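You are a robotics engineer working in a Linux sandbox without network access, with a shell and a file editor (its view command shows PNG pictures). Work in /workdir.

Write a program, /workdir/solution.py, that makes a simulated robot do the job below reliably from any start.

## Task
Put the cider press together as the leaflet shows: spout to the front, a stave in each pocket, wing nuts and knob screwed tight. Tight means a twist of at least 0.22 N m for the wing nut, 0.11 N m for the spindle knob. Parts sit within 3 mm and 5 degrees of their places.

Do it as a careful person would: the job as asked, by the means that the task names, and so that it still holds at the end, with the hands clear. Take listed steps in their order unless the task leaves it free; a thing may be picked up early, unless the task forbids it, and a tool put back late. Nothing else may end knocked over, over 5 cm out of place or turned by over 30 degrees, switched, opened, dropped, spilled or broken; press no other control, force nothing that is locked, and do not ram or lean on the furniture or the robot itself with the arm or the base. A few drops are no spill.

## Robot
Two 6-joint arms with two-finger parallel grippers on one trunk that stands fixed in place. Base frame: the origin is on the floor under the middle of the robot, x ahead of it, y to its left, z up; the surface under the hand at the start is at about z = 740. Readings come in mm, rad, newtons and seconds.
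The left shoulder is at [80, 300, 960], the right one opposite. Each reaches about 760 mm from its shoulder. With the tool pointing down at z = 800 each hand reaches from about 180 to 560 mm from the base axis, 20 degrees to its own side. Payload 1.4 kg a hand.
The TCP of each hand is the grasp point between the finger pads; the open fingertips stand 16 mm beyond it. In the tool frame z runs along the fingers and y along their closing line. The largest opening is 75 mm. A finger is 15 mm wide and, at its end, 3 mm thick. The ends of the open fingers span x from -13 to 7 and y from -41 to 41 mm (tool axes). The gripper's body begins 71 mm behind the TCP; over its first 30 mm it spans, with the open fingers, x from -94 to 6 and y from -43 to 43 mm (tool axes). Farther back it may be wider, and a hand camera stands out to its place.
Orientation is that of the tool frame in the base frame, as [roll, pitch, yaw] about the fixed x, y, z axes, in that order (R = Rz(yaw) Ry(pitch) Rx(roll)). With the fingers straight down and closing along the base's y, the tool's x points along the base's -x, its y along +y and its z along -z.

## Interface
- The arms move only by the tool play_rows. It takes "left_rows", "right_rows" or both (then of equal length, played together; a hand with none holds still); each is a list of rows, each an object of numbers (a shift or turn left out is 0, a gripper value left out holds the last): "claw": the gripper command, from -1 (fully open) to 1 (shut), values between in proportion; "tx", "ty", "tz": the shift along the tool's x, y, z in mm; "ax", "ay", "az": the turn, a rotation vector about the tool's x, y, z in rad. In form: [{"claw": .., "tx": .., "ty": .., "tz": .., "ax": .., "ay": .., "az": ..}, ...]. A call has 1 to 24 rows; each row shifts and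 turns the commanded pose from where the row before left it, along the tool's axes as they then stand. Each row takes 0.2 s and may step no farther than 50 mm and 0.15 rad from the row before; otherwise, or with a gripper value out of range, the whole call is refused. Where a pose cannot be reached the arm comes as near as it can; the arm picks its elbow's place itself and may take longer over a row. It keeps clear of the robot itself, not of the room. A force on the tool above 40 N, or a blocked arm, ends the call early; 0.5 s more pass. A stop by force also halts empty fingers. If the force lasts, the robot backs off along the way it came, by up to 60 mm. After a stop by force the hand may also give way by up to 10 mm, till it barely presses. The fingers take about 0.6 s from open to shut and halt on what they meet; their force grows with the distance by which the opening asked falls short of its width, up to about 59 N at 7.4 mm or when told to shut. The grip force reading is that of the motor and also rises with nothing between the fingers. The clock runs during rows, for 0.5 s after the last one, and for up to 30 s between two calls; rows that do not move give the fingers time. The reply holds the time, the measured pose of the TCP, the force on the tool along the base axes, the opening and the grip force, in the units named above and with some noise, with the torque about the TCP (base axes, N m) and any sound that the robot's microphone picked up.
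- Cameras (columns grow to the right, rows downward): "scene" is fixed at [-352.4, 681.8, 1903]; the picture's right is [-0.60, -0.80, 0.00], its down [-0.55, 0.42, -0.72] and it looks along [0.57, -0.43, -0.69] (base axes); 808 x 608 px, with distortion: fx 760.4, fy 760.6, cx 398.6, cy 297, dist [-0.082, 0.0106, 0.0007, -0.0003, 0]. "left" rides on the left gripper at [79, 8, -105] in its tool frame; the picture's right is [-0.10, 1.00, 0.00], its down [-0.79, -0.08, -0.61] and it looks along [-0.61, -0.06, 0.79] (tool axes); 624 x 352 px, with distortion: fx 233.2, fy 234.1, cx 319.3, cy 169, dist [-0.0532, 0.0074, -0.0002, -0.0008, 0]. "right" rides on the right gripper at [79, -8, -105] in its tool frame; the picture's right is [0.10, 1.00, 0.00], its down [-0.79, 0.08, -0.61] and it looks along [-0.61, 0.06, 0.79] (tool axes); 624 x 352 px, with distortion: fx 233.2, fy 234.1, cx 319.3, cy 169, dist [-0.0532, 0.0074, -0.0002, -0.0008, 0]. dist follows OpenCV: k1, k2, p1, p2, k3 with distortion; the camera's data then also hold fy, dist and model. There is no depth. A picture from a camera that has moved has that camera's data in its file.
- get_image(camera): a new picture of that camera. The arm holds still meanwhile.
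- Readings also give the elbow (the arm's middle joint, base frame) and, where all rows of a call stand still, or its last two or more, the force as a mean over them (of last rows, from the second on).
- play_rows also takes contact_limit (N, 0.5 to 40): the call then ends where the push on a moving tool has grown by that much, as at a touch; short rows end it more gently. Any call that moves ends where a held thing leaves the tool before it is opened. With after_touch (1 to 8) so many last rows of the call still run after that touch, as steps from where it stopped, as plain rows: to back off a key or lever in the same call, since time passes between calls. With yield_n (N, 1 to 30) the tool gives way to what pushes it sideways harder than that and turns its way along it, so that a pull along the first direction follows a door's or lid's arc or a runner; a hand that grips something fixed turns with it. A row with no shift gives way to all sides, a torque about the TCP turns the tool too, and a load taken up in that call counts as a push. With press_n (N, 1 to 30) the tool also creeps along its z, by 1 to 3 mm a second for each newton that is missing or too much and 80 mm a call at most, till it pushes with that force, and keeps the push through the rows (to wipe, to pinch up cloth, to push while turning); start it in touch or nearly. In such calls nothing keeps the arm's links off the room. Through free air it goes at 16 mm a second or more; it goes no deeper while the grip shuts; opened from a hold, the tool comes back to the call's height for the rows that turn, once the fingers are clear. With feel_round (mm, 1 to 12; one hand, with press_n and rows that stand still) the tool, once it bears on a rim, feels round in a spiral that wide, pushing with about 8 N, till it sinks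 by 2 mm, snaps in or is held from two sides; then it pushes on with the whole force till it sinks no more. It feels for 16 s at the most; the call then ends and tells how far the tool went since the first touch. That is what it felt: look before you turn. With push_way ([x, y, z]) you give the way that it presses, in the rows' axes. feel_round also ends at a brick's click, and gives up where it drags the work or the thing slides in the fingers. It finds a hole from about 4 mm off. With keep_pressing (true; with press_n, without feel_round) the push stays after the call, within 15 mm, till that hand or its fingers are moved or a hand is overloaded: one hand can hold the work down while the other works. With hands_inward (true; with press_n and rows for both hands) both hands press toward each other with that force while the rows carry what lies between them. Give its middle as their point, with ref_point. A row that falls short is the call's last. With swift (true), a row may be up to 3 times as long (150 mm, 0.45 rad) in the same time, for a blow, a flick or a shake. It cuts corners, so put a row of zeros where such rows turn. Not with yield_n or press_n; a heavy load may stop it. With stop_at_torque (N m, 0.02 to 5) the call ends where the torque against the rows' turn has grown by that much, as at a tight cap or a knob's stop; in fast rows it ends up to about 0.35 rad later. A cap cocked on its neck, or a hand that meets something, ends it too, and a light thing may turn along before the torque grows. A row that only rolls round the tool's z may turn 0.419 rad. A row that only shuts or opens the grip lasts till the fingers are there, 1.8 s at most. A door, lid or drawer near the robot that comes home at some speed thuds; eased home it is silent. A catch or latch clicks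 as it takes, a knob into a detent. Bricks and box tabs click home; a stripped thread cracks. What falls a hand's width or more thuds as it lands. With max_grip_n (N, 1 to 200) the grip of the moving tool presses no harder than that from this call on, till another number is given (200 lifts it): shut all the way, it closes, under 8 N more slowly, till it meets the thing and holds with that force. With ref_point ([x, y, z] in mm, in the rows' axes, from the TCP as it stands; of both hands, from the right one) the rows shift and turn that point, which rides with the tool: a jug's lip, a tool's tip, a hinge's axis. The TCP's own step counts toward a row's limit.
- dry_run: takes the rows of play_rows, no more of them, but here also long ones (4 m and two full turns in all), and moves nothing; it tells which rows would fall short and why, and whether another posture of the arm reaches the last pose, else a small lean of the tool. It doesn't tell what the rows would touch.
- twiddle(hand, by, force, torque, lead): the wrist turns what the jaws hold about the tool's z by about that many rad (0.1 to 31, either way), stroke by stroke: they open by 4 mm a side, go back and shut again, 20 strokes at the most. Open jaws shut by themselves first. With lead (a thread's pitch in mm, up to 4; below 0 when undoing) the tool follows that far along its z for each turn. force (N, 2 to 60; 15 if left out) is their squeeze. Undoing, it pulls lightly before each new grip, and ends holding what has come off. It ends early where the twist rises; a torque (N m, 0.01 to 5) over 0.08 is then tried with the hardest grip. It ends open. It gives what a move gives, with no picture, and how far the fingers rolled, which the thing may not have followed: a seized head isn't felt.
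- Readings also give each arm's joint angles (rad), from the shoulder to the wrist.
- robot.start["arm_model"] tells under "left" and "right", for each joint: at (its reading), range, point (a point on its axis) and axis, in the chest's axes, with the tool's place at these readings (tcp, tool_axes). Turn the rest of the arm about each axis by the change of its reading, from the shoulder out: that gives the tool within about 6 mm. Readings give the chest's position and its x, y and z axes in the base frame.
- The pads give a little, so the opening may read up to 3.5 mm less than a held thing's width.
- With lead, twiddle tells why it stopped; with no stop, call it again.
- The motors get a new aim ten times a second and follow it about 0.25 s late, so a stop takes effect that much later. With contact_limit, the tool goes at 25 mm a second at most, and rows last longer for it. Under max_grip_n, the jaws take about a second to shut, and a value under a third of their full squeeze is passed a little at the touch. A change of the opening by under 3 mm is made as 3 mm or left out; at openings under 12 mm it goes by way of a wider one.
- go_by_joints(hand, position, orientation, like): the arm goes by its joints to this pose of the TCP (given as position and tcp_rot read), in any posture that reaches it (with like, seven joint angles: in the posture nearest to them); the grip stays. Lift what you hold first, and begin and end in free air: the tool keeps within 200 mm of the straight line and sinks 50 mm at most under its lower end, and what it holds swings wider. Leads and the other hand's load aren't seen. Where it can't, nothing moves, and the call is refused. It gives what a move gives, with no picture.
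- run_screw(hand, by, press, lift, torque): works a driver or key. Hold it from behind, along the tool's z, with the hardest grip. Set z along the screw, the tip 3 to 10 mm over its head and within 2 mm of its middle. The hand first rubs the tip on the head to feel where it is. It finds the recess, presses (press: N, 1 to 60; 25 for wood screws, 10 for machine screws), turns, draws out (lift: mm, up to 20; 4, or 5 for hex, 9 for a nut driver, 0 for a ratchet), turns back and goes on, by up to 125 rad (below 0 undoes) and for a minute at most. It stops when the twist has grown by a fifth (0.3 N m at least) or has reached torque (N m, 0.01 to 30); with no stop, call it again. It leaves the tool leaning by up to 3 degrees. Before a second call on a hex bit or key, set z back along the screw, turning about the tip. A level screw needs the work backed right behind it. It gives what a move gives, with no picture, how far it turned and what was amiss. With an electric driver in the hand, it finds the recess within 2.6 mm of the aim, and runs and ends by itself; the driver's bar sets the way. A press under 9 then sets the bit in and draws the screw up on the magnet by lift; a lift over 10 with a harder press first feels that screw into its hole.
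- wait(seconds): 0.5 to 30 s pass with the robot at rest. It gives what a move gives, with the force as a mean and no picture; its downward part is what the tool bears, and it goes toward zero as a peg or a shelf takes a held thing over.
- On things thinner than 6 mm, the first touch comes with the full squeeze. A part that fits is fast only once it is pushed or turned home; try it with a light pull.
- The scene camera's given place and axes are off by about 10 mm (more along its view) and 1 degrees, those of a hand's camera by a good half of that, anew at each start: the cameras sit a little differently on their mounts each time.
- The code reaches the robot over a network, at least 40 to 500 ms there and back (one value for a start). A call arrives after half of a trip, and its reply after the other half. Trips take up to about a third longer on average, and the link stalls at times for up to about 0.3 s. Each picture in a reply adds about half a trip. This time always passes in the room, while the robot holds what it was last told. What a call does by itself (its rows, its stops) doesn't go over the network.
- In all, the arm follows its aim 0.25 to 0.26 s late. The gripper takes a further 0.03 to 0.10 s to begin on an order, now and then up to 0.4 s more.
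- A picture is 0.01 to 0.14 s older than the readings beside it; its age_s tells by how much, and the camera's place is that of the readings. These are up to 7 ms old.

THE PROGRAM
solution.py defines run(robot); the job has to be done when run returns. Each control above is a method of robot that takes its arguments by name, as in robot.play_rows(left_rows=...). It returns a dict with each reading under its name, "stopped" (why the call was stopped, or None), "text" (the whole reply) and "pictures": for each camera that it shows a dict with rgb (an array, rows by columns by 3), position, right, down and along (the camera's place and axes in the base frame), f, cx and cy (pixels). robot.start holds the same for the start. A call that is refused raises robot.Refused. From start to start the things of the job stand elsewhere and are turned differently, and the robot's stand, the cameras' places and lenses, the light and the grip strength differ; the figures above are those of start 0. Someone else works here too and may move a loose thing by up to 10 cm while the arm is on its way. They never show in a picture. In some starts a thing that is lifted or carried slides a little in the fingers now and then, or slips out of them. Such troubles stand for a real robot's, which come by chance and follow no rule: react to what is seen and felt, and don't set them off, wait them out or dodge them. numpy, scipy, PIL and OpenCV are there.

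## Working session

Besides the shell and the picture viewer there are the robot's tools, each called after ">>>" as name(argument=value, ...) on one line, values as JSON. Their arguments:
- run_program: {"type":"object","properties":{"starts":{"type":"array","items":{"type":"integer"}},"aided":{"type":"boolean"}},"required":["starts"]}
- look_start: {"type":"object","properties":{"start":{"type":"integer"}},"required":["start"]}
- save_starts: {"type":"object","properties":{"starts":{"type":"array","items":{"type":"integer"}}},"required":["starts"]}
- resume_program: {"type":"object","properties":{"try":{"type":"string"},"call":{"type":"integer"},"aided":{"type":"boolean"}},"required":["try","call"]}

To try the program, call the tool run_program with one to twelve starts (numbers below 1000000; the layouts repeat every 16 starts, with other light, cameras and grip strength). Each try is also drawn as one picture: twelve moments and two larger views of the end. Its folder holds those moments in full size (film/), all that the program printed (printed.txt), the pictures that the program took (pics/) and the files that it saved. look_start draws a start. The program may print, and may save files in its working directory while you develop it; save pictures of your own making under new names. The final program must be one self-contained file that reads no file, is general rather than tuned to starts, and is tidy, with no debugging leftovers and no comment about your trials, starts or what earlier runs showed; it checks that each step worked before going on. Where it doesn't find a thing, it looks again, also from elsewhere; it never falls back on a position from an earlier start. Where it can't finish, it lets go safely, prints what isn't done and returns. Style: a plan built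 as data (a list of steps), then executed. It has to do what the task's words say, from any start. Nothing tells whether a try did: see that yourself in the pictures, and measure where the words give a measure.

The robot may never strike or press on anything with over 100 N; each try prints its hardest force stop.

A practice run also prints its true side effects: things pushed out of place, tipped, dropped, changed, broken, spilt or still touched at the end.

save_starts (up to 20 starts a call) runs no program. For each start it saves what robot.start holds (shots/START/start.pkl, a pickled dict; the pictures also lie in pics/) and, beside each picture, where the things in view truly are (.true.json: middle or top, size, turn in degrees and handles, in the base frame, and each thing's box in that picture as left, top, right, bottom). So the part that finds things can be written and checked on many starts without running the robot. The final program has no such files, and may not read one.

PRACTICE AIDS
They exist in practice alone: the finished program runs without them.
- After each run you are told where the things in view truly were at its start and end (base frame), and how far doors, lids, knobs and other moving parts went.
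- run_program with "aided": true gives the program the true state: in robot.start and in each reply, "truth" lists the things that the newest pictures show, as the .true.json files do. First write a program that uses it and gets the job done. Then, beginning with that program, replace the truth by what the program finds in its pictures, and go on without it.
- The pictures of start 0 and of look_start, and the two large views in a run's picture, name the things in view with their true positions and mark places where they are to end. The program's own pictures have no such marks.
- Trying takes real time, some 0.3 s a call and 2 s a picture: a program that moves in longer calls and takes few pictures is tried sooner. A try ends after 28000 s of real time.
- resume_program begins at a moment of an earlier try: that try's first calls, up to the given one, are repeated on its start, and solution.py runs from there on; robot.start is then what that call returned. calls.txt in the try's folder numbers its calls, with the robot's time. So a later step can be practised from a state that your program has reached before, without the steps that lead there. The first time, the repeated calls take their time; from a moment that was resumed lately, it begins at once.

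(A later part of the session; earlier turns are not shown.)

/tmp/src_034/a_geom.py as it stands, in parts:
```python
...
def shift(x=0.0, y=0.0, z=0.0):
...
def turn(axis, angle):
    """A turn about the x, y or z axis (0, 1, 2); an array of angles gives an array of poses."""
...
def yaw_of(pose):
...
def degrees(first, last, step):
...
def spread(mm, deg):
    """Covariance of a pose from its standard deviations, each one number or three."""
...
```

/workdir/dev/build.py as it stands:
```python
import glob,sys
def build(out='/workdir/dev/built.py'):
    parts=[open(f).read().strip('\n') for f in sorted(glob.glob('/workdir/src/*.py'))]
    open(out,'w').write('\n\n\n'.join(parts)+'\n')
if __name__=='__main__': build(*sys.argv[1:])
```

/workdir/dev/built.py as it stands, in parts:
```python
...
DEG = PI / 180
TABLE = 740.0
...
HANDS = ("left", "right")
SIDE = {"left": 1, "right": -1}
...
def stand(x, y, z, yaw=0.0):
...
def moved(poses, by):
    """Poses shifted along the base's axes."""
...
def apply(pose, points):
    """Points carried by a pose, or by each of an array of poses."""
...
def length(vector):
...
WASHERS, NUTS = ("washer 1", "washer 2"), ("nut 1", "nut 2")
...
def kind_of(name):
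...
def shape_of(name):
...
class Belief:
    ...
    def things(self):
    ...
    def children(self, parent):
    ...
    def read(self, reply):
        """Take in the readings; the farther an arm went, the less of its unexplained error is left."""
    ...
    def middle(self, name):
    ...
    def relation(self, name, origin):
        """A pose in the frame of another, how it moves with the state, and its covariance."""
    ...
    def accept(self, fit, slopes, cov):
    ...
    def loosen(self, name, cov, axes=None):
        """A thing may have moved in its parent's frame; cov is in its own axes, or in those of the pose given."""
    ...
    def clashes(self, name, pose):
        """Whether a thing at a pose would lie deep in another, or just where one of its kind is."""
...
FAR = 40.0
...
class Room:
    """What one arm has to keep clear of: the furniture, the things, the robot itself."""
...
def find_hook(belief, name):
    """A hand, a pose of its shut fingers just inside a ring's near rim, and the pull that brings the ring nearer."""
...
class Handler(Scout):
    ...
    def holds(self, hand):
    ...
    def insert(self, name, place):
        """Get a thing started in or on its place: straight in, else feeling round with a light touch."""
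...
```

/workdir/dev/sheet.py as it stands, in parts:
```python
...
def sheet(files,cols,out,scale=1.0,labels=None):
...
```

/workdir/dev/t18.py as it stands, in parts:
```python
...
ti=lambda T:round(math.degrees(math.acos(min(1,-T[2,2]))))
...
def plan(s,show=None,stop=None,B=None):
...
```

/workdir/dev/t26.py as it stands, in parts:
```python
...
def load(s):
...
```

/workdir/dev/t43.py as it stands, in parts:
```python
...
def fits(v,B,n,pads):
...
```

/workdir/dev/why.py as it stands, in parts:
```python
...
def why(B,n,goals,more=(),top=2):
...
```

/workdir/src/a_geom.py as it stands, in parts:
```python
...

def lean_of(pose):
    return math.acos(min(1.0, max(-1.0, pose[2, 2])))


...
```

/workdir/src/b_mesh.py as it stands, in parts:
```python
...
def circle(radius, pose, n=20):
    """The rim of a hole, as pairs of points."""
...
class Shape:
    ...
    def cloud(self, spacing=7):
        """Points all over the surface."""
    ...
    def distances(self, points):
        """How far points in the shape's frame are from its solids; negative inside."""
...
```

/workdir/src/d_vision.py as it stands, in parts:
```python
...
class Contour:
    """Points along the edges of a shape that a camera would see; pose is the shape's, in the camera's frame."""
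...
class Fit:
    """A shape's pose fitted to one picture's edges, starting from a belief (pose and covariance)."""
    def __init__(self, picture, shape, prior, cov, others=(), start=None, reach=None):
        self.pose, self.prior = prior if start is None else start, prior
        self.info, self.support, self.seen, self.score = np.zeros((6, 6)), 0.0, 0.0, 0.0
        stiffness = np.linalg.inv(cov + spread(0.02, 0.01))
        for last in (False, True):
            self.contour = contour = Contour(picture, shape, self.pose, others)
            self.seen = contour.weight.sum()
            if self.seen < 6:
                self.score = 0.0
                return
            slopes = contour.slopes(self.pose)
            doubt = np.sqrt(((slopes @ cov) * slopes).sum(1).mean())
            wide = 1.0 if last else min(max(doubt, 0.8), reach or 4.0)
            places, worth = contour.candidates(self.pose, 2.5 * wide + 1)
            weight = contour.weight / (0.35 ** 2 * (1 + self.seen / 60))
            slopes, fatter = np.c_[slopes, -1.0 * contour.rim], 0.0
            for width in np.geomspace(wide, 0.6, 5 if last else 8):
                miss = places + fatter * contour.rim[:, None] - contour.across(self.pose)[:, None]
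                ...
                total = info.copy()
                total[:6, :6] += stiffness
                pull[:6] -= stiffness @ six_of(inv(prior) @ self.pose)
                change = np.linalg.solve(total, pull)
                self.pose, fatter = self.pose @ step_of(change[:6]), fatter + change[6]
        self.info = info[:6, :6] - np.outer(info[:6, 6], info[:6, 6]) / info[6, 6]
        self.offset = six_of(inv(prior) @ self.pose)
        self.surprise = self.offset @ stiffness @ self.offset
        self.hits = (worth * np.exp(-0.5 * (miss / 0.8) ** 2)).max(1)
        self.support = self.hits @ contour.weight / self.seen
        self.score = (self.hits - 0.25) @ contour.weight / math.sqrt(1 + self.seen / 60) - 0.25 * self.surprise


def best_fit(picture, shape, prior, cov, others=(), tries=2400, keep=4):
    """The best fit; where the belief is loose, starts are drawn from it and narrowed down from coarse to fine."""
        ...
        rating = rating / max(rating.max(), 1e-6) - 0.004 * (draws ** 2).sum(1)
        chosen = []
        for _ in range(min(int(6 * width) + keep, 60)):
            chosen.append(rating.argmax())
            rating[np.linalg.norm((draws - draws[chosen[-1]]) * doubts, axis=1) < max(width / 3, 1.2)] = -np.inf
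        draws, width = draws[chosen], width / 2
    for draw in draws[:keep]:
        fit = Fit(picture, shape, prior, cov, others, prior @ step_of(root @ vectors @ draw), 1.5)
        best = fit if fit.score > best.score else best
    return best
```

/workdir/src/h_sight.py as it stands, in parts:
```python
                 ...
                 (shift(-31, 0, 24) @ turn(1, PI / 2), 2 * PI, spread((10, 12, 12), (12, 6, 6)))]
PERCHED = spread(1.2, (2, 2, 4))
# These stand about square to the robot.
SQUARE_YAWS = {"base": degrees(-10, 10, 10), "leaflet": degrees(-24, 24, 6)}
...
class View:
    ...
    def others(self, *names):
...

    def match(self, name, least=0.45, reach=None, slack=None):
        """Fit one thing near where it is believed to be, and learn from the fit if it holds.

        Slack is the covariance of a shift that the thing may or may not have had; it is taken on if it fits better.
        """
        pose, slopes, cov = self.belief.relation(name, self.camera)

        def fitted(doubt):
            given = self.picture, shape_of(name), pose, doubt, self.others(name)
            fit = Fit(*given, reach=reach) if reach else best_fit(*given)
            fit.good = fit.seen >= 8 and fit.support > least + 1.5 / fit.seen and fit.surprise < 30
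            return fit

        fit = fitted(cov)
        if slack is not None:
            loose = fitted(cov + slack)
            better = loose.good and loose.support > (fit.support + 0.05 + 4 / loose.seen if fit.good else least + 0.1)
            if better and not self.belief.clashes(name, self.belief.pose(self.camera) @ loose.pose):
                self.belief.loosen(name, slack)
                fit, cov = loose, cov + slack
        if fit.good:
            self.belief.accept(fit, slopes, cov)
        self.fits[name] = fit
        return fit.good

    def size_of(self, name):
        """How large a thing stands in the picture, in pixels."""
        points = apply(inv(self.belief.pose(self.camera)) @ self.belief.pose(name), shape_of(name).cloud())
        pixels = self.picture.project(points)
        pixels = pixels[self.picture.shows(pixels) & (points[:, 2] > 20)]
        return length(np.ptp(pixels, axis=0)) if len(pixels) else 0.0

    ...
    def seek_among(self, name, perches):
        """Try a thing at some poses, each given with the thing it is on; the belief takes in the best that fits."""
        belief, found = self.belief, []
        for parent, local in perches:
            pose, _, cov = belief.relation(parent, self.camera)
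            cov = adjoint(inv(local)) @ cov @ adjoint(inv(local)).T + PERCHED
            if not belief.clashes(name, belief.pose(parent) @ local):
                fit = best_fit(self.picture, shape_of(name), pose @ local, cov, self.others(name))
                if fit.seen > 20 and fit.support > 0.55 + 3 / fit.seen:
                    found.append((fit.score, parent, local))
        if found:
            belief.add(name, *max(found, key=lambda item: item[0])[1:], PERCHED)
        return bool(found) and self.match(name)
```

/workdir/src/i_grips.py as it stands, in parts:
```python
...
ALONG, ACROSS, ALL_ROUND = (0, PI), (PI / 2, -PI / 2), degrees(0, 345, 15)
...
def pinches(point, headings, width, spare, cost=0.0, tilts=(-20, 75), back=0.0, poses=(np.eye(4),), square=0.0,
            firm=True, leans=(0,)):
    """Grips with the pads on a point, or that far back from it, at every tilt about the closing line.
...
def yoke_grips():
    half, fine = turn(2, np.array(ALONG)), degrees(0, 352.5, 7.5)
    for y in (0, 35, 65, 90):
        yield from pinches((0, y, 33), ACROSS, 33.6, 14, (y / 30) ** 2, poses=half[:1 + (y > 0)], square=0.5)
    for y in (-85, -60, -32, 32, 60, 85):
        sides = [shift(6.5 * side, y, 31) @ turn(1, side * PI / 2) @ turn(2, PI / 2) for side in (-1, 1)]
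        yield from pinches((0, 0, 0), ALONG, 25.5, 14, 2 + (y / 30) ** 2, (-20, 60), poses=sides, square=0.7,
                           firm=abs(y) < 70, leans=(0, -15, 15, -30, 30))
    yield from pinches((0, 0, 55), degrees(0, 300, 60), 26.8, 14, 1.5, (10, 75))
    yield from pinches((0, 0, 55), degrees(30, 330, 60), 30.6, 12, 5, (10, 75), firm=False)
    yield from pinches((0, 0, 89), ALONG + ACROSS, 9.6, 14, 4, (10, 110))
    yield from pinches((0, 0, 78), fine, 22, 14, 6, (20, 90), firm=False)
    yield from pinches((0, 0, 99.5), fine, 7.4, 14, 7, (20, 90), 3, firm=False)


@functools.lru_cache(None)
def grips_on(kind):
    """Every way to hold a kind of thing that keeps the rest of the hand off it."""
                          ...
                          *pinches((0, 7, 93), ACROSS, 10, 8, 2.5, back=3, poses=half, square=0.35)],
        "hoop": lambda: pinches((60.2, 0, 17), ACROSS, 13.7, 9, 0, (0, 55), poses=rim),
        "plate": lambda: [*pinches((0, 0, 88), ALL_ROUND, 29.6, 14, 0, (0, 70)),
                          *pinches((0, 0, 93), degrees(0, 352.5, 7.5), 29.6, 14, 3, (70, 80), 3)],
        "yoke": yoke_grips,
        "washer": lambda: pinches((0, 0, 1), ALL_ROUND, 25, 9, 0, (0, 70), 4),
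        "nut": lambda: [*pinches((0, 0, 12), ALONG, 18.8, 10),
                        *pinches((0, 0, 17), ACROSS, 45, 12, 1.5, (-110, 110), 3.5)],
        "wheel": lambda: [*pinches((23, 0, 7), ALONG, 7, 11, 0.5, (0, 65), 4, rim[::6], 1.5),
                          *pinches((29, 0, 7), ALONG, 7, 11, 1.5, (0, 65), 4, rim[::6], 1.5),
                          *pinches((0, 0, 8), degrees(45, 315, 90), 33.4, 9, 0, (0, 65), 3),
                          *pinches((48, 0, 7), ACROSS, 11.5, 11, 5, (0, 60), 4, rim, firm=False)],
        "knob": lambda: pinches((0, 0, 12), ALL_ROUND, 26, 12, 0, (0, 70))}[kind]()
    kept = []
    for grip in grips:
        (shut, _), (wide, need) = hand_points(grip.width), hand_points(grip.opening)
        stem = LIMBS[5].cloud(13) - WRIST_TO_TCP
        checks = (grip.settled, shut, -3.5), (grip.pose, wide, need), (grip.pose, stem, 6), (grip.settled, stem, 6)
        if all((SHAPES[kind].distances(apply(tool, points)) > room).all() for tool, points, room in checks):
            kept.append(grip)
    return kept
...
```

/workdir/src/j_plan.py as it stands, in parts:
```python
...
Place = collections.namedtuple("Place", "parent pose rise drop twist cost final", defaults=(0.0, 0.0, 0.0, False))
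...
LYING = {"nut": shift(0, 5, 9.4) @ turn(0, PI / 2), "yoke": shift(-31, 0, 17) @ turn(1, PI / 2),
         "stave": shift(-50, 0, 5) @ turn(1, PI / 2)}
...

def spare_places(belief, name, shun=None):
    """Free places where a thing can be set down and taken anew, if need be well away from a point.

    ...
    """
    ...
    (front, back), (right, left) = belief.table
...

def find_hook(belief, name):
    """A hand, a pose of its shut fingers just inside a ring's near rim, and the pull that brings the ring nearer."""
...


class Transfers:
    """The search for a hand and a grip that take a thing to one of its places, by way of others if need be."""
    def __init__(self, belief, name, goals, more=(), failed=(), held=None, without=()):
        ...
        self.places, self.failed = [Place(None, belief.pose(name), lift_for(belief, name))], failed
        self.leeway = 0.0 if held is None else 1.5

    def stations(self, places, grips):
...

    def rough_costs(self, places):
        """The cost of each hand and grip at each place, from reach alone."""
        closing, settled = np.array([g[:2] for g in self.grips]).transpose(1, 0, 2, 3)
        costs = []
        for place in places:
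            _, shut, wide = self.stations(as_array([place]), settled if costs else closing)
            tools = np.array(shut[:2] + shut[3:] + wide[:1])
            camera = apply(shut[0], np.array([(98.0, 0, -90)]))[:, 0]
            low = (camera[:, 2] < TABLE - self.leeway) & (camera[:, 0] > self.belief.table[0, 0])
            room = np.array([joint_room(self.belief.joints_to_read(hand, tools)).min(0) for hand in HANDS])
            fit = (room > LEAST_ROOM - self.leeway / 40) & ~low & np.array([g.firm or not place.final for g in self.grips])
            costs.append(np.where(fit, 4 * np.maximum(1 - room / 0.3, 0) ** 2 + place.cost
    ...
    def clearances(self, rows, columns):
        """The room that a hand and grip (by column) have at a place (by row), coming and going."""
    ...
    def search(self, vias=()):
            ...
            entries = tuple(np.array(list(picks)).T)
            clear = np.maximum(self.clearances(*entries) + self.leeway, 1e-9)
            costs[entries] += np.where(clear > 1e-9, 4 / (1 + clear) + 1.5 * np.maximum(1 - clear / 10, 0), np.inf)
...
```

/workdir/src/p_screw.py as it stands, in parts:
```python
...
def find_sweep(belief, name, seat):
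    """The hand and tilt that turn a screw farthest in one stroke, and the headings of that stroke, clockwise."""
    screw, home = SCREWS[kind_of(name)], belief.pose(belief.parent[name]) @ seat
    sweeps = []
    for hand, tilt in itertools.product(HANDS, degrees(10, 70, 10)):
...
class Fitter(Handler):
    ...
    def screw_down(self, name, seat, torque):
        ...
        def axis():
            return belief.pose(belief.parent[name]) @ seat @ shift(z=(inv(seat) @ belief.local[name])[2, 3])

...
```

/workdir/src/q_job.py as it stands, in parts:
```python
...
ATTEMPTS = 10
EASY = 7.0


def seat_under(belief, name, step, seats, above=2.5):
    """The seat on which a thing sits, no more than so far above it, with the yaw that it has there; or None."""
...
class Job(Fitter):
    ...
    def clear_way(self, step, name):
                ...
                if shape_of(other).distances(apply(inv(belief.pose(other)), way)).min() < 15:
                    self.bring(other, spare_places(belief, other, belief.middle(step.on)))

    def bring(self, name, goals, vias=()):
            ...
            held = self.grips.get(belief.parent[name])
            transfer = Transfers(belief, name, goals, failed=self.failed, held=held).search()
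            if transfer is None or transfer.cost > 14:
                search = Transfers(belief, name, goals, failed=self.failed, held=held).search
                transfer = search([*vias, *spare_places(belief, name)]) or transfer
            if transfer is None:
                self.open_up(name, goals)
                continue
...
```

```bash
cd /workdir; cat > dev/ed.py <<'E'
def sub(path,*pairs):
    p='/workdir/'+path;s=open(p).read()
    for a,b in zip(pairs[::2],pairs[1::2]):
        assert s.count(a)==1,(path,s.count(a),a)
        s=s.replace(a,b)
    open(p,'w').write(s)
def between(path,a,b,new):
    p='/workdir/'+path;s=open(p).read();assert s.count(a)==1,(s.count(a),a);i=s.index(a);j=s.index(b,i) if b else len(s)
    open(p,'w').write(s[:i]+new+s[j:])
E
python - <<'E'
import sys;sys.path.insert(0,'dev')
from ed import *
sub('src/d_vision.py',
"        self.info, self.support, self.seen, self.score = np.zeros((6, 6)), 0.0, 0.0, 0.0\n",
"        self.info, self.support, self.surprise = np.zeros((6, 6)), 0.0, 0.0\n",
"                self.score = 0.0\n","",
"""        self.hits = (worth * np.exp(-0.5 * (miss / 0.8) ** 2)).max(1)
        self.support = self.hits @ contour.weight / self.seen
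        self.score = (self.hits - 0.25) @ contour.weight / math.sqrt(1 + self.seen / 60) - 0.25 * self.surprise
""","""        self.support = (worth * np.exp(-0.5 * (miss / 0.8) ** 2)).max(1) @ contour.weight / self.seen

    def score(self, par=0.25):
        \"\"\"How much speaks for the fit, if edges with so much support speak neither for nor against it.\"\"\"
        return (self.support - par) * self.seen / math.sqrt(1 + self.seen / 60) - 0.25 * self.surprise
""",
"self.contour = contour = Contour(","contour = Contour(",
"fit if fit.score > best.score else best","max(best, fit, key=Fit.score)")
between('src/h_sight.py','    def match(','    def size_of','''    def match(self, name, least=0.45, reach=None, slack=None, odds=5.0):
        """Fit one thing near where it is believed to be, and learn from the fit if it holds.

        Slack is the covariance of a shift that the thing may or may not have had.  It is taken on if it improves
        the score by the odds.
        """
        pose, slopes, cov = self.belief.relation(name, self.camera)

        def fitted(doubt):
            given = self.picture, shape_of(name), pose, doubt, self.others(name)
            fit = Fit(*given, reach=reach) if reach else best_fit(*given)
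            fit.good = fit.seen >= 8 and fit.support > least + 1.5 / fit.seen and fit.surprise < 30
            return fit

        fit = fitted(cov)
        if slack is None and fit.surprise >= 30 and fit.support > least + 0.1:
            slack, odds = CREPT, 0.0
        if slack is not None:
            loose = fitted(cov + slack)
            better = loose.good and loose.score(least) > fit.score(least) + odds
            if better and not self.belief.clashes(name, self.belief.pose(self.camera) @ loose.pose):
                self.belief.loosen(name, slack)
                fit, cov = loose, cov + slack
        if fit.good:
            self.belief.accept(fit, slopes, cov)
        self.fits[name] = fit
        return fit.good

''')
sub('src/h_sight.py',"PERCHED = spread(1.2, (2, 2, 4))\n","PERCHED, CREPT = spread(1.2, (2, 2, 4)), spread(1.2, 0.8)\n","found.append((fit.score, parent, local))","found.append((fit.score(), parent, local))")
sub('src/i_grips.py',
"    yield from pinches((0, 0, 55), degrees(0, 300, 60), 26.8, 14, 1.5, (10, 75))\n",
"    for z in (53, 55):\n        yield from pinches((0, 0, z), degrees(0, 300, 60), 26.8, 14, 1.5 * (z - 51), (10, 75))\n",
"pinches((0, 0, 89), ALONG + ACROSS, 9.6, 14, 4, (10, 110))","pinches((0, 0, 91), ALONG + ACROSS, 9.6, 14, 4, (10, 110), 3)")
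sub('src/j_plan.py',
"        self.leeway = 0.0 if held is None else 1.5\n","",
"""        costs = []
        for place in places:
""","""        costs, leeway = [], self.leeways()
        for place in places:
""",
"TABLE - self.leeway)","TABLE - leeway)",
"LEAST_ROOM - self.leeway / 40)","LEAST_ROOM - leeway / 40)",
"self.clearances(*entries) + self.leeway,","self.clearances(*entries) + self.leeways()[entries[1] % len(self.grips)],",
"    def rough_costs(",'''    def leeways(self):
        """How much less room than usual will do for each grip: the one that already holds the thing has some."""
        return np.r_[np.zeros(len(self.grips) - 1), 1.5 * (self.held is not None)]

    def rough_costs(''')
sub('src/a_geom.py',"def lean_of(",'''def unturned(pose):
    return pose @ turn(2, -yaw_of(pose))


def lean_of(''')
sub('src/p_screw.py',"belief.pose(belief.parent[name]) @ seat\n","unturned(belief.pose(belief.parent[name]) @ seat)\n",
"return belief.pose(belief.parent[name]) @ seat @ shift(z=","return unturned(belief.pose(belief.parent[name]) @ seat) @ shift(z=")
E
python dev/build.py; export OMP_NUM_THREADS=1; ulimit -v 2000000; (ONLY="wheel" timeout 550 python dev/t18.py 2 6 12 13 4 & timeout 500 python dev/why.py 6:a 6:12 4:12 5:0 5:12 > /tmp/o2; wait; cat /tmp/o2)
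```

```text
2:  wh:rw7t15c26> wh:lw7t30c8 8s
6:  wh:rw7t20c27> wh:lw7t30c8 6s
12:  wh:rw7t15c24> wh:lw7t30c7 6s
13:  wh:rw7t25c30> wh:lw7t30c9 5s
4:  wh:rw7t20c28> wh:rw7t30c9 7s
== 6:a
yoke at [651. 129. 770.] rise 20.0 goal [ 358. -500.  740.] grips 2072 reach start [205 222] goal [ 576 1984] both [ 43 220]
  start ok 21 of 427 [(('l', 22), [23, 45]), (('l', 25.5), [15, 47])]
  goal ok 379 of 900 [(('l', 7.4), [40, 70]), (('l', 9.6), [50]), (('l', 22), [40, 60]), (('l', 26.8), [40, 45]), (('r', 7.4), [18, 80]), (('r', 9.6), [5, 70]), (('r', 22), [10, 70]), (('r', 25.5), [10, 56]), (('r', 26.8), [25, 65]), (('r', 30.6), [30, 60]), (('r', 33.6), [5, 55])]
== 6:12
yoke at [651. 129. 770.] rise 108.0 goal [495. 103. 898.] grips 2072 reach start [189 220] goal [278 492] both [33 22]
  start ok 0 of 409 []
    -8.6 left w 25.5 toolz [ 0.32 -0.65 -0.69] drop 0.0 (-8.6, 'shut', 0, [73.0, -24.0, -90.0], [10.0, 56.0, 96.0])
    -8.9 left w 25.5 toolz [ 0.4  -0.04 -0.91] drop 0.0 (-8.9, 'wide', 2, [-4.0, -22.0, -53.0], [56.0, 5.0, 111.0])
  goal ok 770 of 770 [(('l', 9.6), [25, 95]), (('l', 25.5), [60, 120]), (('l', 26.8), [20, 75]), (('l', 33.6), [10, 70]), (('r', 9.6), [55, 100]), (('r', 25.5), [60, 120]), (('r', 26.8), [45, 75]), (('r', 33.6), [40, 75])]
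== 4:12
yoke at [682. -52. 749.] rise 20.0 goal [545. -51. 898.] grips 2072 reach start [244 338] goal [650 334] both [139  82]
  start ok 7 of 582 [(('r', 7.4), [50, 70]), (('r', 22), [60])]
  goal ok 900 of 900 [(('l', 9.6), [55, 105]), (('l', 25.5), [60, 120]), (('l', 26.8), [45, 75]), (('l', 33.6), [55, 75]), (('r', 9.6), [40, 100]), (('r', 25.5), [60, 120]), (('r', 26.8), [35, 75]), (('r', 33.6), [45, 75])]
== 5:0
pan at [ 517. -289.  740.] rise 20.0 goal [595.  97. 765.] grips 720 reach start [  0 264] goal [52  0] both [0 0]
  start ok 243 of 264 [(('r', 3), [0, 45])]
  goal ok 38 of 52 [(('l', 3), [30, 50])]
== 5:12
yoke at [749. 181. 741.] rise 28.0 goal [595.  97. 898.] grips 2072 reach start [92  0] goal [622 536] both [11  0]
  start ok 9 of 92 [(('l', 7.4), [65, 87]), (('l', 22), [66]), (('l', 26.8), [61])]
  goal ok 898 of 900 [(('l', 9.6), [45, 105]), (('l', 25.5), [60, 120]), (('l', 26.8), [40, 75]), (('r', 9.6), [80, 105]), (('r', 25.5), [60, 120]), (('r', 26.8), [65, 75])]
```

```bash
cd /workdir; ls shots | head -40 | tr '\n' ' '; ls runs | tr '\n' ' '; cat > dev/top.py <<'E'
"""Top view of a stored belief."""
import sys;sys.path.insert(0,'dev')
from t26 import *
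from sheet import sheet
def top(B,k=.62):
    im=np.full((int(760*k),int(1300*k),3),235,np.uint8);px=lambda p:np.c_[(700-p[:,1])*k,(900-p[:,0])*k].astype(int)
    (f,b),(r,l)=B.table;cv2.polylines(im,[px(np.array([(f,r),(b,r),(b,l),(f,l)]))],True,(0,0,0))
    for n in sorted(B.things(),key=lambda n:B.middle(n)[2]):
        S=shape_of(n);P=apply(B.pose(n),S.points);col=dict(red=(200,40,40),oak=(190,130,70),pine=(220,190,130),steel=(120,130,150),brass=(200,170,0),green=(30,110,60),black=(0,0,0),paper=(255,255,255))
        for i in np.argsort([P[f][:,2].mean() for f in S.faces]):cv2.fillConvexPoly(im,px(P[S.faces[i]]),tuple(int(c*(.75 if n=='yoke' else 1)) for c in col[S.stuffs[i]]))
    for h in HANDS:cv2.circle(im,tuple(px(np.array([(170,300*SIDE[h])]))[0]),6,(0,0,255),-1)
    return im
if __name__=='__main__':
    sheet([top(load(int(s))) for s in sys.argv[1:]],2,'/workdir/view/a.png',1,sys.argv[1:])
    for s in sys.argv[1:]:
        B=load(int(s));print(s,'yoke',B.pose('yoke')[:3,3],'z',(B.pose('yoke')[:3,2]*100),'y',B.pose('yoke')[:3,1]*100,'cradle',B.pose('cradle')[:3,3] if 'cradle' in B.local else None,'table',B.table.ravel())
E
python dev/top.py 1 4 5 6
```

```text
0 1 10 11 12 13 14 15 16 17 18 19 2 20 21 22 23 24 25 26 27 28 29 3 30 31 32 33 34 35 36 37 38 39 4 40 41 42 43 44 002_start1 003_start0 004_start10 005_start5 008_start10 009_start0 009_start1 009_start11 009_start12 009_start2 009_start3 009_start4 009_start5 009_start6 009_start7 009_start8 009_start9 010_start13 010_start14 010_start15 010_start26 011_start0 012_start0 013_start0 014_start0 015_start0 016_start0 017_start0 018_start0 019_start0 020_start0 021_start0 022_start0 023_start0 024_start0 025_start0 026_start0 027_start0 028_start0 029_start0 030_start0 031_start0 032_start0 033_start0 034_start0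 035_start0 036_start0 037_start2 037_start3 037_start7 038_start18 038_start19 038_start20 038_start23 038_start24 038_start27 038_start30 038_start31 039_start0 1 yoke [643.  -3. 756.] z [100.  -1.  -0.] y [  1. 100.  -0.] cradle [579.   0. 740.] table [ 240.  950. -680.  700.]
4 yoke [646. -44. 744.] z [18. -1. 98.] y [-91.  38.  17.] cradle [682. -52. 740.] table [ 340. 1050. -740.  650.]
5 yoke [749. 181. 741.] z [ 10.   1. 100.] y [-99.   7.  10.] cradle [732.  91. 740.] table [ 390. 1100. -590.  790.]
6 yoke [651. 129. 770.] z [-39. -91.  12.] y [ 90. -41. -13.] cradle [632. 102. 740.] table [ 290. 1000. -580.  800.]
```

View /workdir/view/a.png

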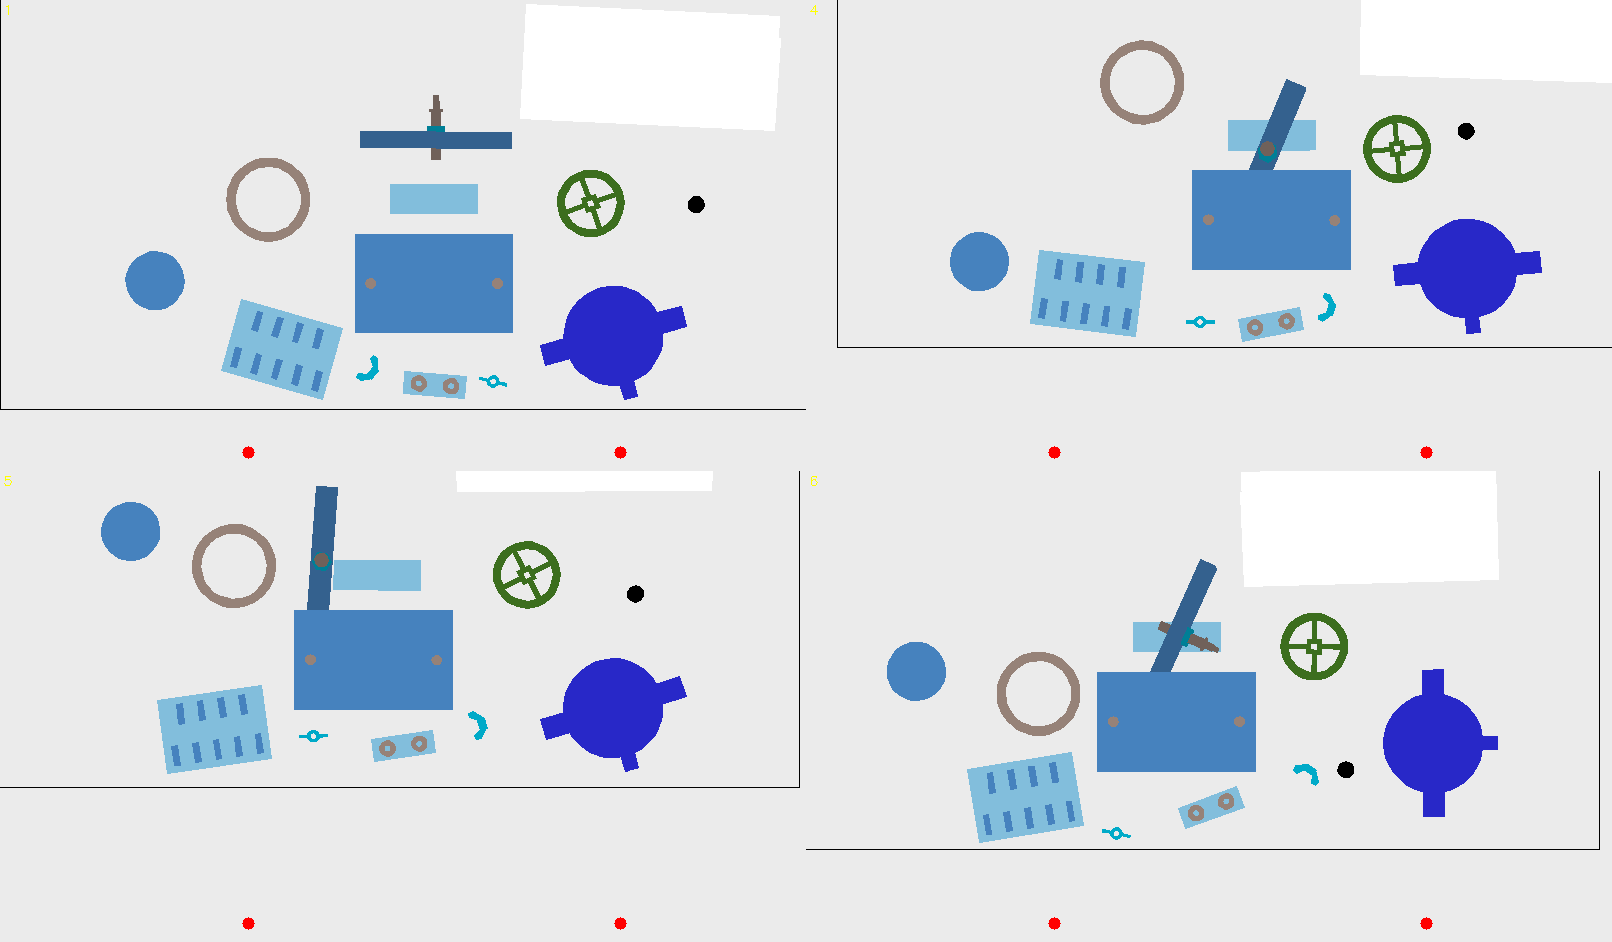

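```bash
cd /workdir; python - <<'E'
import sys;sys.path.insert(0,'dev')
from ed import *
between('src/j_plan.py','def spare_places(','def find_hook','''def spare_places(belief, name, shun=None, apart=100):
    """Free places, about so far apart, where a thing can be set down and taken anew; if need be away from a point.

    They are on the table; the yoke also has its cradle, and the wheel the empty rack.
    """
    shape, room, here = shape_of(name), Room(belief, "left", [name], False), belief.pose(name)
    (front, back), (right, left) = belief.table
    rests = [np.eye(4)] if kind_of(name) != "stave" else []
    if kind_of(name) in LYING and (lean_of(here) > 0.7 or not rests):
        rests.append(LYING[kind_of(name)])
    xs = np.arange(front + 20 + 0.8 * min(shape.radius, 60), min(back - 60, 700), 20)
    spots = np.array([(x, y, TABLE) for x in xs for y in np.arange(max(right + 80, -560), min(left - 80, 560), 20)])
    room.items = room.items[4:]
    free = room.distances(spots[:, None] + [(r * math.cos(a), r * math.sin(a), 10) for a in degrees(0, 330, 30)
                                            for r in (0, 0.25 * shape.radius, 0.5 * shape.radius + 20)]).min(1)
    worth = free - 0.1 * np.abs(spots[:, 0] - 380) - 0.02 * np.abs(spots[:, 1]) + 15 * (spots[:, 0] == xs[0])
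    worth[free < 5] = -np.inf
    places = []
    while len(places) < 2.2e6 * len(rests) / apart ** 2 and worth.max() > -np.inf:
        spot = spots[worth.argmax()]
        worth[np.linalg.norm(spots - spot, axis=1) < apart] = -np.inf
        for rest, yaw in itertools.product(rests, degrees(0, 340, 20)):
            pose = stand(*spot, yaw) @ rest
            points = apply(pose, shape.cloud(12))
            clear = room.distances(points).min()
            away = shun is None or np.linalg.norm(points - shun, axis=1).min() > 170
            if clear > 10 and away and points[:, 0].min() > front + 8:
                places.append(Place(None, pose, 25.0, cost=(FAR - clear) / 12 + length(spot - here[:3, 3]) / 400))
    if name == "yoke" and "cradle" in belief.local:
        places = [place._replace(cost=place.cost + 4) for place in places]
        places += [Place("cradle", stand(0, 0, 9.2, yaw), 30.0) for yaw in ALONG]
    if name == "wheel" and "rack" in belief.local and not belief.children("rack"):
        places += [Place("rack", stand(0, y, 25.5, yaw), 25.0, cost=1.5)
                   for y in (-25, 25) for yaw in degrees(0, 345, 15)]
    return places


''')
between('src/q_job.py','''            transfer = Transfers(belief, name, goals, failed=self.failed, held=held).search()''','''            if transfer is None:
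                self.open_up''','''            transfer = Transfers(belief, name, goals, failed=self.failed, held=held).search()
            for apart, good in SPARE_ROUNDS:
                if transfer is None or transfer.cost > good:
                    search = Transfers(belief, name, goals, failed=self.failed, held=held).search
                    transfer = search([*vias, *spare_places(belief, name, apart=apart)]) or transfer
''')
sub('src/q_job.py','EASY = 7.0\n','''EASY = 7.0
# How far apart the spare places are in each wider search, and the cost up to which that search is not needed.
SPARE_ROUNDS = ((100, 14), (55, 45))
''',"spare_places(belief, other, belief.middle(step.on)))","spare_places(belief, other, belief.middle(step.on), 70))")
E
python dev/build.py; export OMP_NUM_THREADS=1; ulimit -v 2000000; (ONLY="pan yoke wheel" timeout 570 python dev/t18.py 6 4 1 & ONLY="pan yoke wheel" timeout 570 python dev/t18.py 5 9 > /tmp/o2; wait; cat /tmp/o2)
```

```text
6:  yo:lw26Lt33c22/40> pa:rw3t45c4 yo:lw26t15c5/90 wh:rw7t20c25> wh:lw7t30c7 23s
4:  yo:rw10t62c7/65>> pa:rw3t25c3 yo:rw22t60c32> yo:rw34t50c4 wh:rw7t20c28> wh:rw7t30c9 29s
1:  pa:rw3t15c3 yo:rw26Lt35c44/20> yo:rw26t0c4/90 wh:rw33t30c7 12s
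5:  yo:lw7t76c14/80> pa:rw3t0c18> pa:lw3t45c6 yo:lw27t60c8 [drag r t35 90] [drag r t35 90] [drag r t25 90] [drag l t25 90] [drag l t25 90] wh:lw7t45c2 68s
9:  yo:rw22t59c13> pa:rw3t35c4 yo:rw10t55c5 [drag r t25 90] [drag r t25 90] [drag r t25 90] [drag r t25 90] [drag r t25 90] [drag l t30 90] [drag r t25 90] wh:lw7t45c2 168s
```

```bash
cd /workdir; cat > dev/t47.py <<'E'
import sys;sys.path.insert(0,'dev')
from why import *
import t18;t18.pocket_order=lambda B,n,st:list(st.seats)
for s in map(int,sys.argv[1:]):
    B,n,goals=plan(s,['none'],17)
    why(B,n,goals)
    for k in range(3):
        h,tool,pull=find_hook(B,n);B.local[n]=moved(B.local[n],pull*(1-10/length(pull)))
        V=spare_places(B,n);print('-- drag',k,B.pose(n)[:3,3].round(),'vias',len(V),sorted({tuple((B.pose(p.parent)@p.pose)[:2,3].round().astype(int).tolist()) for p in V}))
        why(B,n,V,top=1);T=Transfers(B,n,goals);r=T.search(V);print(r and r.cost)
    T=Transfers(B,n,goals);T.places=T.places[:1]+T.goals+V;C=T.rough_costs(T.places);G=len(T.grips)
    def okset(rows):
        e=np.array([(r,c) for r in rows for c in np.flatnonzero(np.isfinite(C[r]))]);return e[np.concatenate([T.clearances(*x.T) for x in np.array_split(e,len(e)//100+1)])>0] if len(e) else e
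    g=okset(range(1,1+len(goals)));print('goal grips',sorted({('lr'[c//G],T.grips[c%G].width,ti(T.grips[c%G].pose)) for r,c in g}))
    cols=set(g[:,1]);C[:,[c for c in range(2*G) if c not in cols]]=np.inf
    v=okset(range(1+len(goals),len(C)));print('vias for them',sorted({tuple((B.pose(T.places[r].parent)@T.places[r].pose)[:2,3].round().tolist()) for r,c in v}))
E
export OMP_NUM_THREADS=1; ulimit -v 2000000; (timeout 500 python dev/t47.py 9 & timeout 500 python dev/t47.py 5 >/tmp/o2; wait; cat /tmp/o2) 2>&1 | cut -c1-330
```

```text
wheel at [ 652. -204.  740.] rise 20.0 goal [539.   1. 978.] grips 336 reach start [ 0 35] goal [32 32] both [0 6]
  start ok 5 of 35 [(('r', 7), [20, 25]), (('r', 33.4), [30])]
  goal ok 64 of 64 [(('l', 7), [40, 50]), (('l', 33.4), [40, 60]), (('r', 7), [40, 50]), (('r', 33.4), [40, 60])]
-- drag 0 [ 590. -255.  740.] vias 282 [(393, -500), (393, -400), (393, -300), (393, -200), (393, 440), (393, 540), (431, 228), (450, 274), (473, -560), (493, -420), (493, -320), (493, -220), (493, 420), (493, 520), (593, -220)]
wheel at [ 590. -255.  740.] rise 20.0 goal [ 393. -200.  740.] grips 336 reach start [ 0 80] goal [336 336] both [ 0 80]
  start ok 38 of 80 [(('r', 7), [5, 25]), (('r', 11.5), [0, 20]), (('r', 33.4), [15, 30])]
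  goal ok 646 of 900 [(('l', 7), [0, 30]), (('l', 11.5), [0, 30]), (('l', 33.4), [0, 30]), (('r', 7), [0, 30]), (('r', 11.5), [0, 30]), (('r', 33.4), [0, 30])]
None
-- drag 1 [ 524. -301.  740.] vias 282 [(393, -500), (393, -400), (393, -300), (393, -200), (393, 440), (393, 540), (431, 228), (450, 274), (473, -560), (493, -420), (493, -320), (493, -220), (493, 420), (493, 520), (593, -220)]
wheel at [ 524. -301.  740.] rise 20.0 goal [ 393. -200.  740.] grips 336 reach start [  0 171] goal [336 336] both [  0 171]
  start ok 109 of 171 [(('r', 7), [0, 25]), (('r', 11.5), [0, 20]), (('r', 33.4), [0, 30])]
  goal ok 646 of 900 [(('l', 7), [0, 30]), (('l', 11.5), [0, 30]), (('l', 33.4), [0, 30]), (('r', 7), [0, 30]), (('r', 11.5), [0, 30]), (('r', 33.4), [0, 30])]
None
-- drag 2 [ 463. -249.  740.] vias 282 [(393, -500), (393, -400), (393, -300), (393, -200), (393, 440), (393, 540), (431, 228), (450, 274), (473, -560), (493, -420), (493, -320), (493, -220), (493, 420), (493, 520), (593, -220)]
wheel at [ 463. -249.  740.] rise 20.0 goal [ 393. -200.  740.] grips 336 reach start [  1 181] goal [336 336] both [  1 181]
  start ok 107 of 182 [(('r', 7), [0, 25]), (('r', 11.5), [0, 20]), (('r', 33.4), [0, 30])]
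  goal ok 646 of 900 [(('l', 7), [0, 30]), (('l', 11.5), [0, 30]), (('l', 33.4), [0, 30]), (('r', 7), [0, 30]), (('r', 11.5), [0, 30]), (('r', 33.4), [0, 30])]
None
goal grips [('l', 7, 40), ('l', 7, 45), ('l', 7, 50), ('l', 33.4, 40), ('l', 33.4, 45), ('l', 33.4, 50), ('l', 33.4, 55), ('l', 33.4, 60), ('r', 7, 40), ('r', 7, 45), ('r', 7, 50), ('r', 33.4, 40), ('r', 33.4, 45), ('r', 33.4, 50), ('r', 33.4, 55), ('r', 33.4, 60)]
vias for them []
wheel at [ 732. -150.  740.] rise 20.0 goal [595.  97. 978.] grips 336 reach start [0 0] goal [28  0] both [0 0]
  goal ok 28 of 28 [(('l', 7), [40, 50]), (('l', 33.4), [45, 60])]
-- drag 0 [ 653. -139.  740.] vias 282 [(453, -490), (453, -390), (453, -290), (453, -190), (453, -90), (453, 530), (480, 379), (487, 329), (553, -430), (553, -330), (553, -230), (553, -130), (553, 530), (653, -230), (653, -130)]
wheel at [ 653. -139.  740.] rise 20.0 goal [453. -90. 740.] grips 336 reach start [ 0 20] goal [336 336] both [ 0 20]
  start ok 4 of 20 [(('r', 7), [30]), (('r', 11.5), [30])]
  goal ok 582 of 900 [(('l', 7), [0, 30]), (('l', 11.5), [0, 30]), (('l', 33.4), [0, 30]), (('r', 7), [0, 30]), (('r', 11.5), [0, 30]), (('r', 33.4), [0, 30])]
None
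-- drag 1 [ 573. -133.  740.] vias 282 [(453, -490), (453, -390), (453, -290), (453, -190), (453, -90), (453, 530), (480, 379), (487, 329), (553, -430), (553, -330), (553, -230), (553, -130), (553, 530), (653, -230), (653, -130)]
wheel at [ 573. -133.  740.] rise 20.0 goal [453. -90. 740.] grips 336 reach start [ 3 64] goal [336 336] both [ 3 64]
  start ok 32 of 67 [(('r', 7), [10, 30]), (('r', 11.5), [0, 30]), (('r', 33.4), [20, 30])]
  goal ok 582 of 900 [(('l', 7), [0, 30]), (('l', 11.5), [0, 30]), (('l', 33.4), [0, 30]), (('r', 7), [0, 30]), (('r', 11.5), [0, 30]), (('r', 33.4), [0, 30])]
None
-- drag 2 [ 495. -116.  740.] vias 282 [(453, -490), (453, -390), (453, -290), (453, -190), (453, -90), (453, 530), (480, 379), (487, 329), (553, -430), (553, -330), (553, -230), (553, -130), (553, 530), (653, -230), (653, -130)]
wheel at [ 495. -116.  740.] rise 20.0 goal [453. -90. 740.] grips 336 reach start [ 39 169] goal [336 336] both [ 39 169]
  start ok 109 of 208 [(('l', 7), [20, 25]), (('l', 11.5), [30]), (('l', 33.4), [30]), (('r', 7), [0, 30]), (('r', 11.5), [0, 30]), (('r', 33.4), [0, 30])]
  goal ok 582 of 900 [(('l', 7), [0, 30]), (('l', 11.5), [0, 30]), (('l', 33.4), [0, 30]), (('r', 7), [0, 30]), (('r', 11.5), [0, 30]), (('r', 33.4), [0, 30])]
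None
goal grips [('l', 7, 40), ('l', 7, 45), ('l', 7, 50), ('l', 33.4, 45), ('l', 33.4, 50), ('l', 33.4, 55), ('l', 33.4, 60)]
vias for them []
```

```bash
cd /workdir; python - <<'E'
import sys;sys.path.insert(0,'dev')
from ed import *
between('src/i_grips.py','''        "wheel": lambda: [''','''        "knob": lambda''','''        "wheel": wheel_grips,
''')
sub('src/i_grips.py','''@functools.lru_cache(None)
def grips_on''','''def wheel_grips():
    rim = turn(2, ALL_ROUND)
    for z, tilts in ((7, (0, 30)), (8, (35, 65))):
        yield from pinches((23, 0, z), ALONG, 7, 11, 0.5, tilts, 4, rim[::6], 1.5)
        yield from pinches((29, 0, z), ALONG, 7, 11, 1.5, tilts, 4, rim[::6], 1.5)
        yield from pinches((0, 0, z + 1), degrees(45, 315, 90), 33.4, 9, 0, tilts, 3)
        yield from pinches((48, 0, z), ACROSS, 11.5, 11, 5, tilts, 4, rim, firm=False)


@functools.lru_cache(None)
def grips_on''')
E
python dev/build.py; export OMP_NUM_THREADS=1; ulimit -v 2000000; (ONLY="wheel nut washer knob" timeout 570 python dev/t18.py 0 1 2 3 4 5 6 7 & ONLY="wheel nut washer knob" timeout 570 python dev/t18.py 8 9 10 11 12 13 14 15 > /tmp/o2; wait; cat /tmp/o2)
```

```text
0:  wa:rw25t30c6 wa:lw25t10c8 nu:lw19t20c5~l170 nu:rw19t20c6~r155 wh:rw7t35c5 kn:rw26t40c4~l140 16s
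1:  wa:rw25t20c5 FAIL14(no grip takes the washer) nu:rw19t20c5~r170 nu:lw45t5c5/85~l155 wh:rw7t35c5 kn:rw26t35c4~r140 46s
2:  wa:lw25t25c5 wa:rw25t25c5 nu:lw45t30c2~l150 nu:lw45t8c5/85~r155 wh:rw33t40c6 kn:rw26t45c4~l135 14s
3:  wa:rw25t30c6 FAIL14(no grip takes the washer) nu:lw45t8c5/85~l160 nu:lw45t2c9/95~r150 wh:rw7t35c5 kn:rw26t40c4~l140 26s
4:  wa:rw25t25c6 wa:lw25t35c6 nu:rw45t30c2~r150 nu:rw45t6c7/95~l140 wh:rw7t35c5 kn:rw26t45c4~r130 13s
5:  wa:lw25t35c6 wa:lw25t50c7 nu:lw45t40c3~l135 nu:rw45t1c6/95~r115 [drag r t35 90] wh:rw33t45c23> wh:lw33t45c6 kn:rw26t45c21> kn:lw26t55c4~l115 23s
6:  wa:lw25t20c5 wa:rw25t30c6 nu:lw45t15c5~l165 nu:rw45t35c5/60~r145 wh:rw33t45c6 kn:lw26t35c4~l145 14s
7:  FAIL13(no grip takes the washer) FAIL14(no grip takes the washer) nu:lw45t8c5/85~l155 nu:lw45t2c22> nu:lw45t5c5/85~l185 wh:lw7t35c5 kn:rw26t45c7~l150 39s
8:  wa:lw25t20c5 wa:lw25t30c6 nu:rw45t4c5/90~r145 nu:lw45t20c3~l160 wh:rw33t45c7 kn:rw26t0c19> kn:lw26t40c4~l145 19s
9:  wa:rw25t30c6 wa:lw25t30c6 nu:rw45t35c3~r150 FAIL16(no grip takes the nut 1 ) wh:rw33t45c6 kn:rw26t45c5~l130 15s
10:  wa:lw25t15c5 wa:rw25t30c6 nu:lw45t20c3~l175 nu:rw45t20c2~r160 wh:rw7t35c5 kn:rw26t40c4~l145 11s
11:  wa:rw25t20c6 FAIL14(no grip takes the washer) nu:rw45t20c5~r155 nu:lw45t9c8/90~l155 wh:rw7t35c5 kn:rw26t40c4~l140 25s
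12:  wa:lw25t20c5 wa:rw25t30c6 nu:lw45t25c2~l155 nu:lw45t26c5/70~r145 wh:rw33t45c6 kn:rw26t45c5~l135 10s
13:  wa:lw25t25c5 wa:rw25t35c6 nu:lw45t6c6/80~l150 nu:lw45t29c8/65~r140 wh:rw33t45c8 kn:rw26t45c21> kn:lw26t45c4~l130 20s
14:  wa:lw25t25c6 FAIL14(no grip takes the washer) nu:lw45t2c5/85~l170 nu:lw45t25c4~l150 wh:lw7t40c6 kn:rw26t0c18> kn:lw26t40c4~l145 33s
15:  wa:lw25t20c5 wa:rw25t20c5 nu:rw45t1c5/90~r155 nu:lw45t25c3~l155 wh:rw33t35c5 kn:rw26t45c4~l135 10s
```

```bash
cd /workdir; export OMP_NUM_THREADS=1; ulimit -v 2000000; timeout 570 python dev/why.py 1:14 3:14 7:13 11:14 14:14 2>&1 | cut -c1-250; python - <<'E'
import sys;sys.path.insert(0,'dev')
from t26 import *
for s in range(16):
    B=load(s);print(s,B.table[0,0],[ (n,B.pose(n)[:2,3].round().astype(int).tolist(),round(lean_of(B.pose(n))/DEG)) for n in (*WASHERS,*NUTS)])
E
```

```text
== 1:14
washer 1 at [281.  25. 754.] rise 20.0 goal [ 443. -102.  947.] grips 360 reach start [177 178] goal [192 288] both [ 72 131]
  start ok 2 of 355 [(('l', 25), [0, 5])]
  goal ok 397 of 900 [(('l', 25), [35, 70]), (('r', 25), [15, 70])]
== 3:14
washer 1 at [325.  45. 754.] rise 20.0 goal [ 446. -103.  947.] grips 360 reach start [174 178] goal [192 288] both [ 69 132]
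  start ok 2 of 352 [(('l', 25), [30]), (('r', 25), [30])]
  goal ok 372 of 900 [(('l', 25), [35, 70]), (('r', 25), [15, 70])]
== 7:13
washer 2 at [315. 183. 754.] rise 20.0 goal [440. 257. 947.] grips 360 reach start [160 103] goal [336 240] both [143  85]
  start ok 0 of 263 []
    -0.1 left w 25 toolz [-0. -0. -1.] drop 0.0 (-0.1, 'shut', 0, [84.0, 24.0, -104.0], [-41.0, 58.0, 131.0])
    -0.5 left w 25 toolz [ 0.41  0.49 -0.77] drop 0.0 (-0.5, 'shut', 0, [6.0, 12.0, 10.0], [-140.0, 30.0, 11.0])
  goal ok 425 of 900 [(('l', 25), [10, 70]), (('r', 25), [25, 70])]
== 11:14
washer 2 at [324. -17. 754.] rise 36.0 goal [ 443. -102.  947.] grips 360 reach start [178 176] goal [192 288] both [ 73 128]
  start ok 0 of 354 []
    -2.5 right w 25 toolz [ 0.42  0.57 -0.71] drop 0.0 (-2.5, 'shut', 0, [6.0, 12.0, 10.0], [-133.0, -15.0, 10.0])
    -2.5 left w 25 toolz [-0. -0. -1.] drop 0.0 (-2.5, 'shut', 0, [-4.0, 12.0, 16.0], [-107.0, -20.0, 11.0])
  goal ok 377 of 900 [(('l', 25), [35, 70]), (('r', 25), [15, 70])]
== 14:14
washer 1 at [322. 128. 754.] rise 20.0 goal [449.  45. 947.] grips 360 reach start [169 159] goal [264 240] both [106  92]
  start ok 0 of 328 []
    -0.6 left w 25 toolz [ 0.37  0.52 -0.77] drop 0.0 (-0.6, 'shut', 0, [6.0, 12.0, 10.0], [-142.0, -17.0, 11.0])
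    -0.6 right w 25 toolz [ 0.37  0.52 -0.77] drop 0.0 (-0.6, 'shut', 0, [6.0, 12.0, 10.0], [-142.0, -17.0, 11.0])
  goal ok 426 of 900 [(('l', 25), [20, 70]), (('r', 25), [25, 70])]
0 240.0 [('washer 1', [320, -36], 0), ('washer 2', [310, 15], 0), ('nut 1', [292, -135], 0), ('nut 2', [293, 133], 0)]
1 240.0 [('washer 1', [281, 25], 0), ('washer 2', [277, -27], 0), ('nut 1', [285, -95], 0), ('nut 2', [296, 95], 90)]
2 290.0 [('washer 1', [366, 62], 0), ('washer 2', [357, 112], 0), ('nut 1', [371, -32], 93), ('nut 2', [365, 185], 0)]
3 240.0 [('washer 1', [325, 45], 0), ('washer 2', [316, -6], 0), ('nut 1', [387, 159], 93), ('nut 2', [312, -150], 94)]
4 340.0 [('washer 1', [382, -75], 0), ('washer 2', [372, -24], 0), ('nut 1', [400, -152], 89), ('nut 2', [381, 64], 0)]
5 390.0 [('washer 1', [460, 24], 0), ('washer 2', [452, 75], 0), ('nut 1', [493, -83], 95), ('nut 2', [472, 194], 0)]
6 290.0 [('washer 1', [367, 22], 0), ('washer 2', [348, 71], 0), ('nut 1', [422, -116], 95), ('nut 2', [315, 199], 0)]
7 240.0 [('washer 1', [320, 131], 0), ('washer 2', [315, 183], 0), ('nut 1', [319, -28], 93), ('nut 2', [293, 259], 88)]
8 290.0 [('washer 1', [342, 109], 0), ('washer 2', [330, 59], 0), ('nut 1', [352, -29], 94), ('nut 2', [378, 208], 0)]
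9 330.0 [('washer 1', [407, -31], 0), ('washer 2', [385, 16], 0), ('nut 1', [661, -15], 51), ('nut 2', [360, 104], 0)]
10 240.0 [('washer 1', [314, -45], 0), ('washer 2', [299, 5], 0), ('nut 1', [325, 121], 0), ('nut 2', [334, -167], 0)]
11 240.0 [('washer 1', [318, -68], 0), ('washer 2', [324, -17], 0), ('nut 1', [307, 134], 94), ('nut 2', [321, -135], 0)]
12 290.0 [('washer 1', [333, 35], 0), ('washer 2', [335, 87], 0), ('nut 1', [365, 167], 96), ('nut 2', [359, -46], 0)]
13 340.0 [('washer 1', [421, -11], 0), ('washer 2', [405, 39], 0), ('nut 1', [368, 158], 83), ('nut 2', [482, -110], 94)]
14 240.0 [('washer 1', [322, 128], 0), ('washer 2', [313, 179], 0), ('nut 1', [335, 268], 0), ('nut 2', [291, 31], 87)]
15 290.0 [('washer 1', [323, -36], 0), ('washer 2', [329, 16], 0), ('nut 1', [325, 97], 89), ('nut 2', [363, -129], 0)]
```

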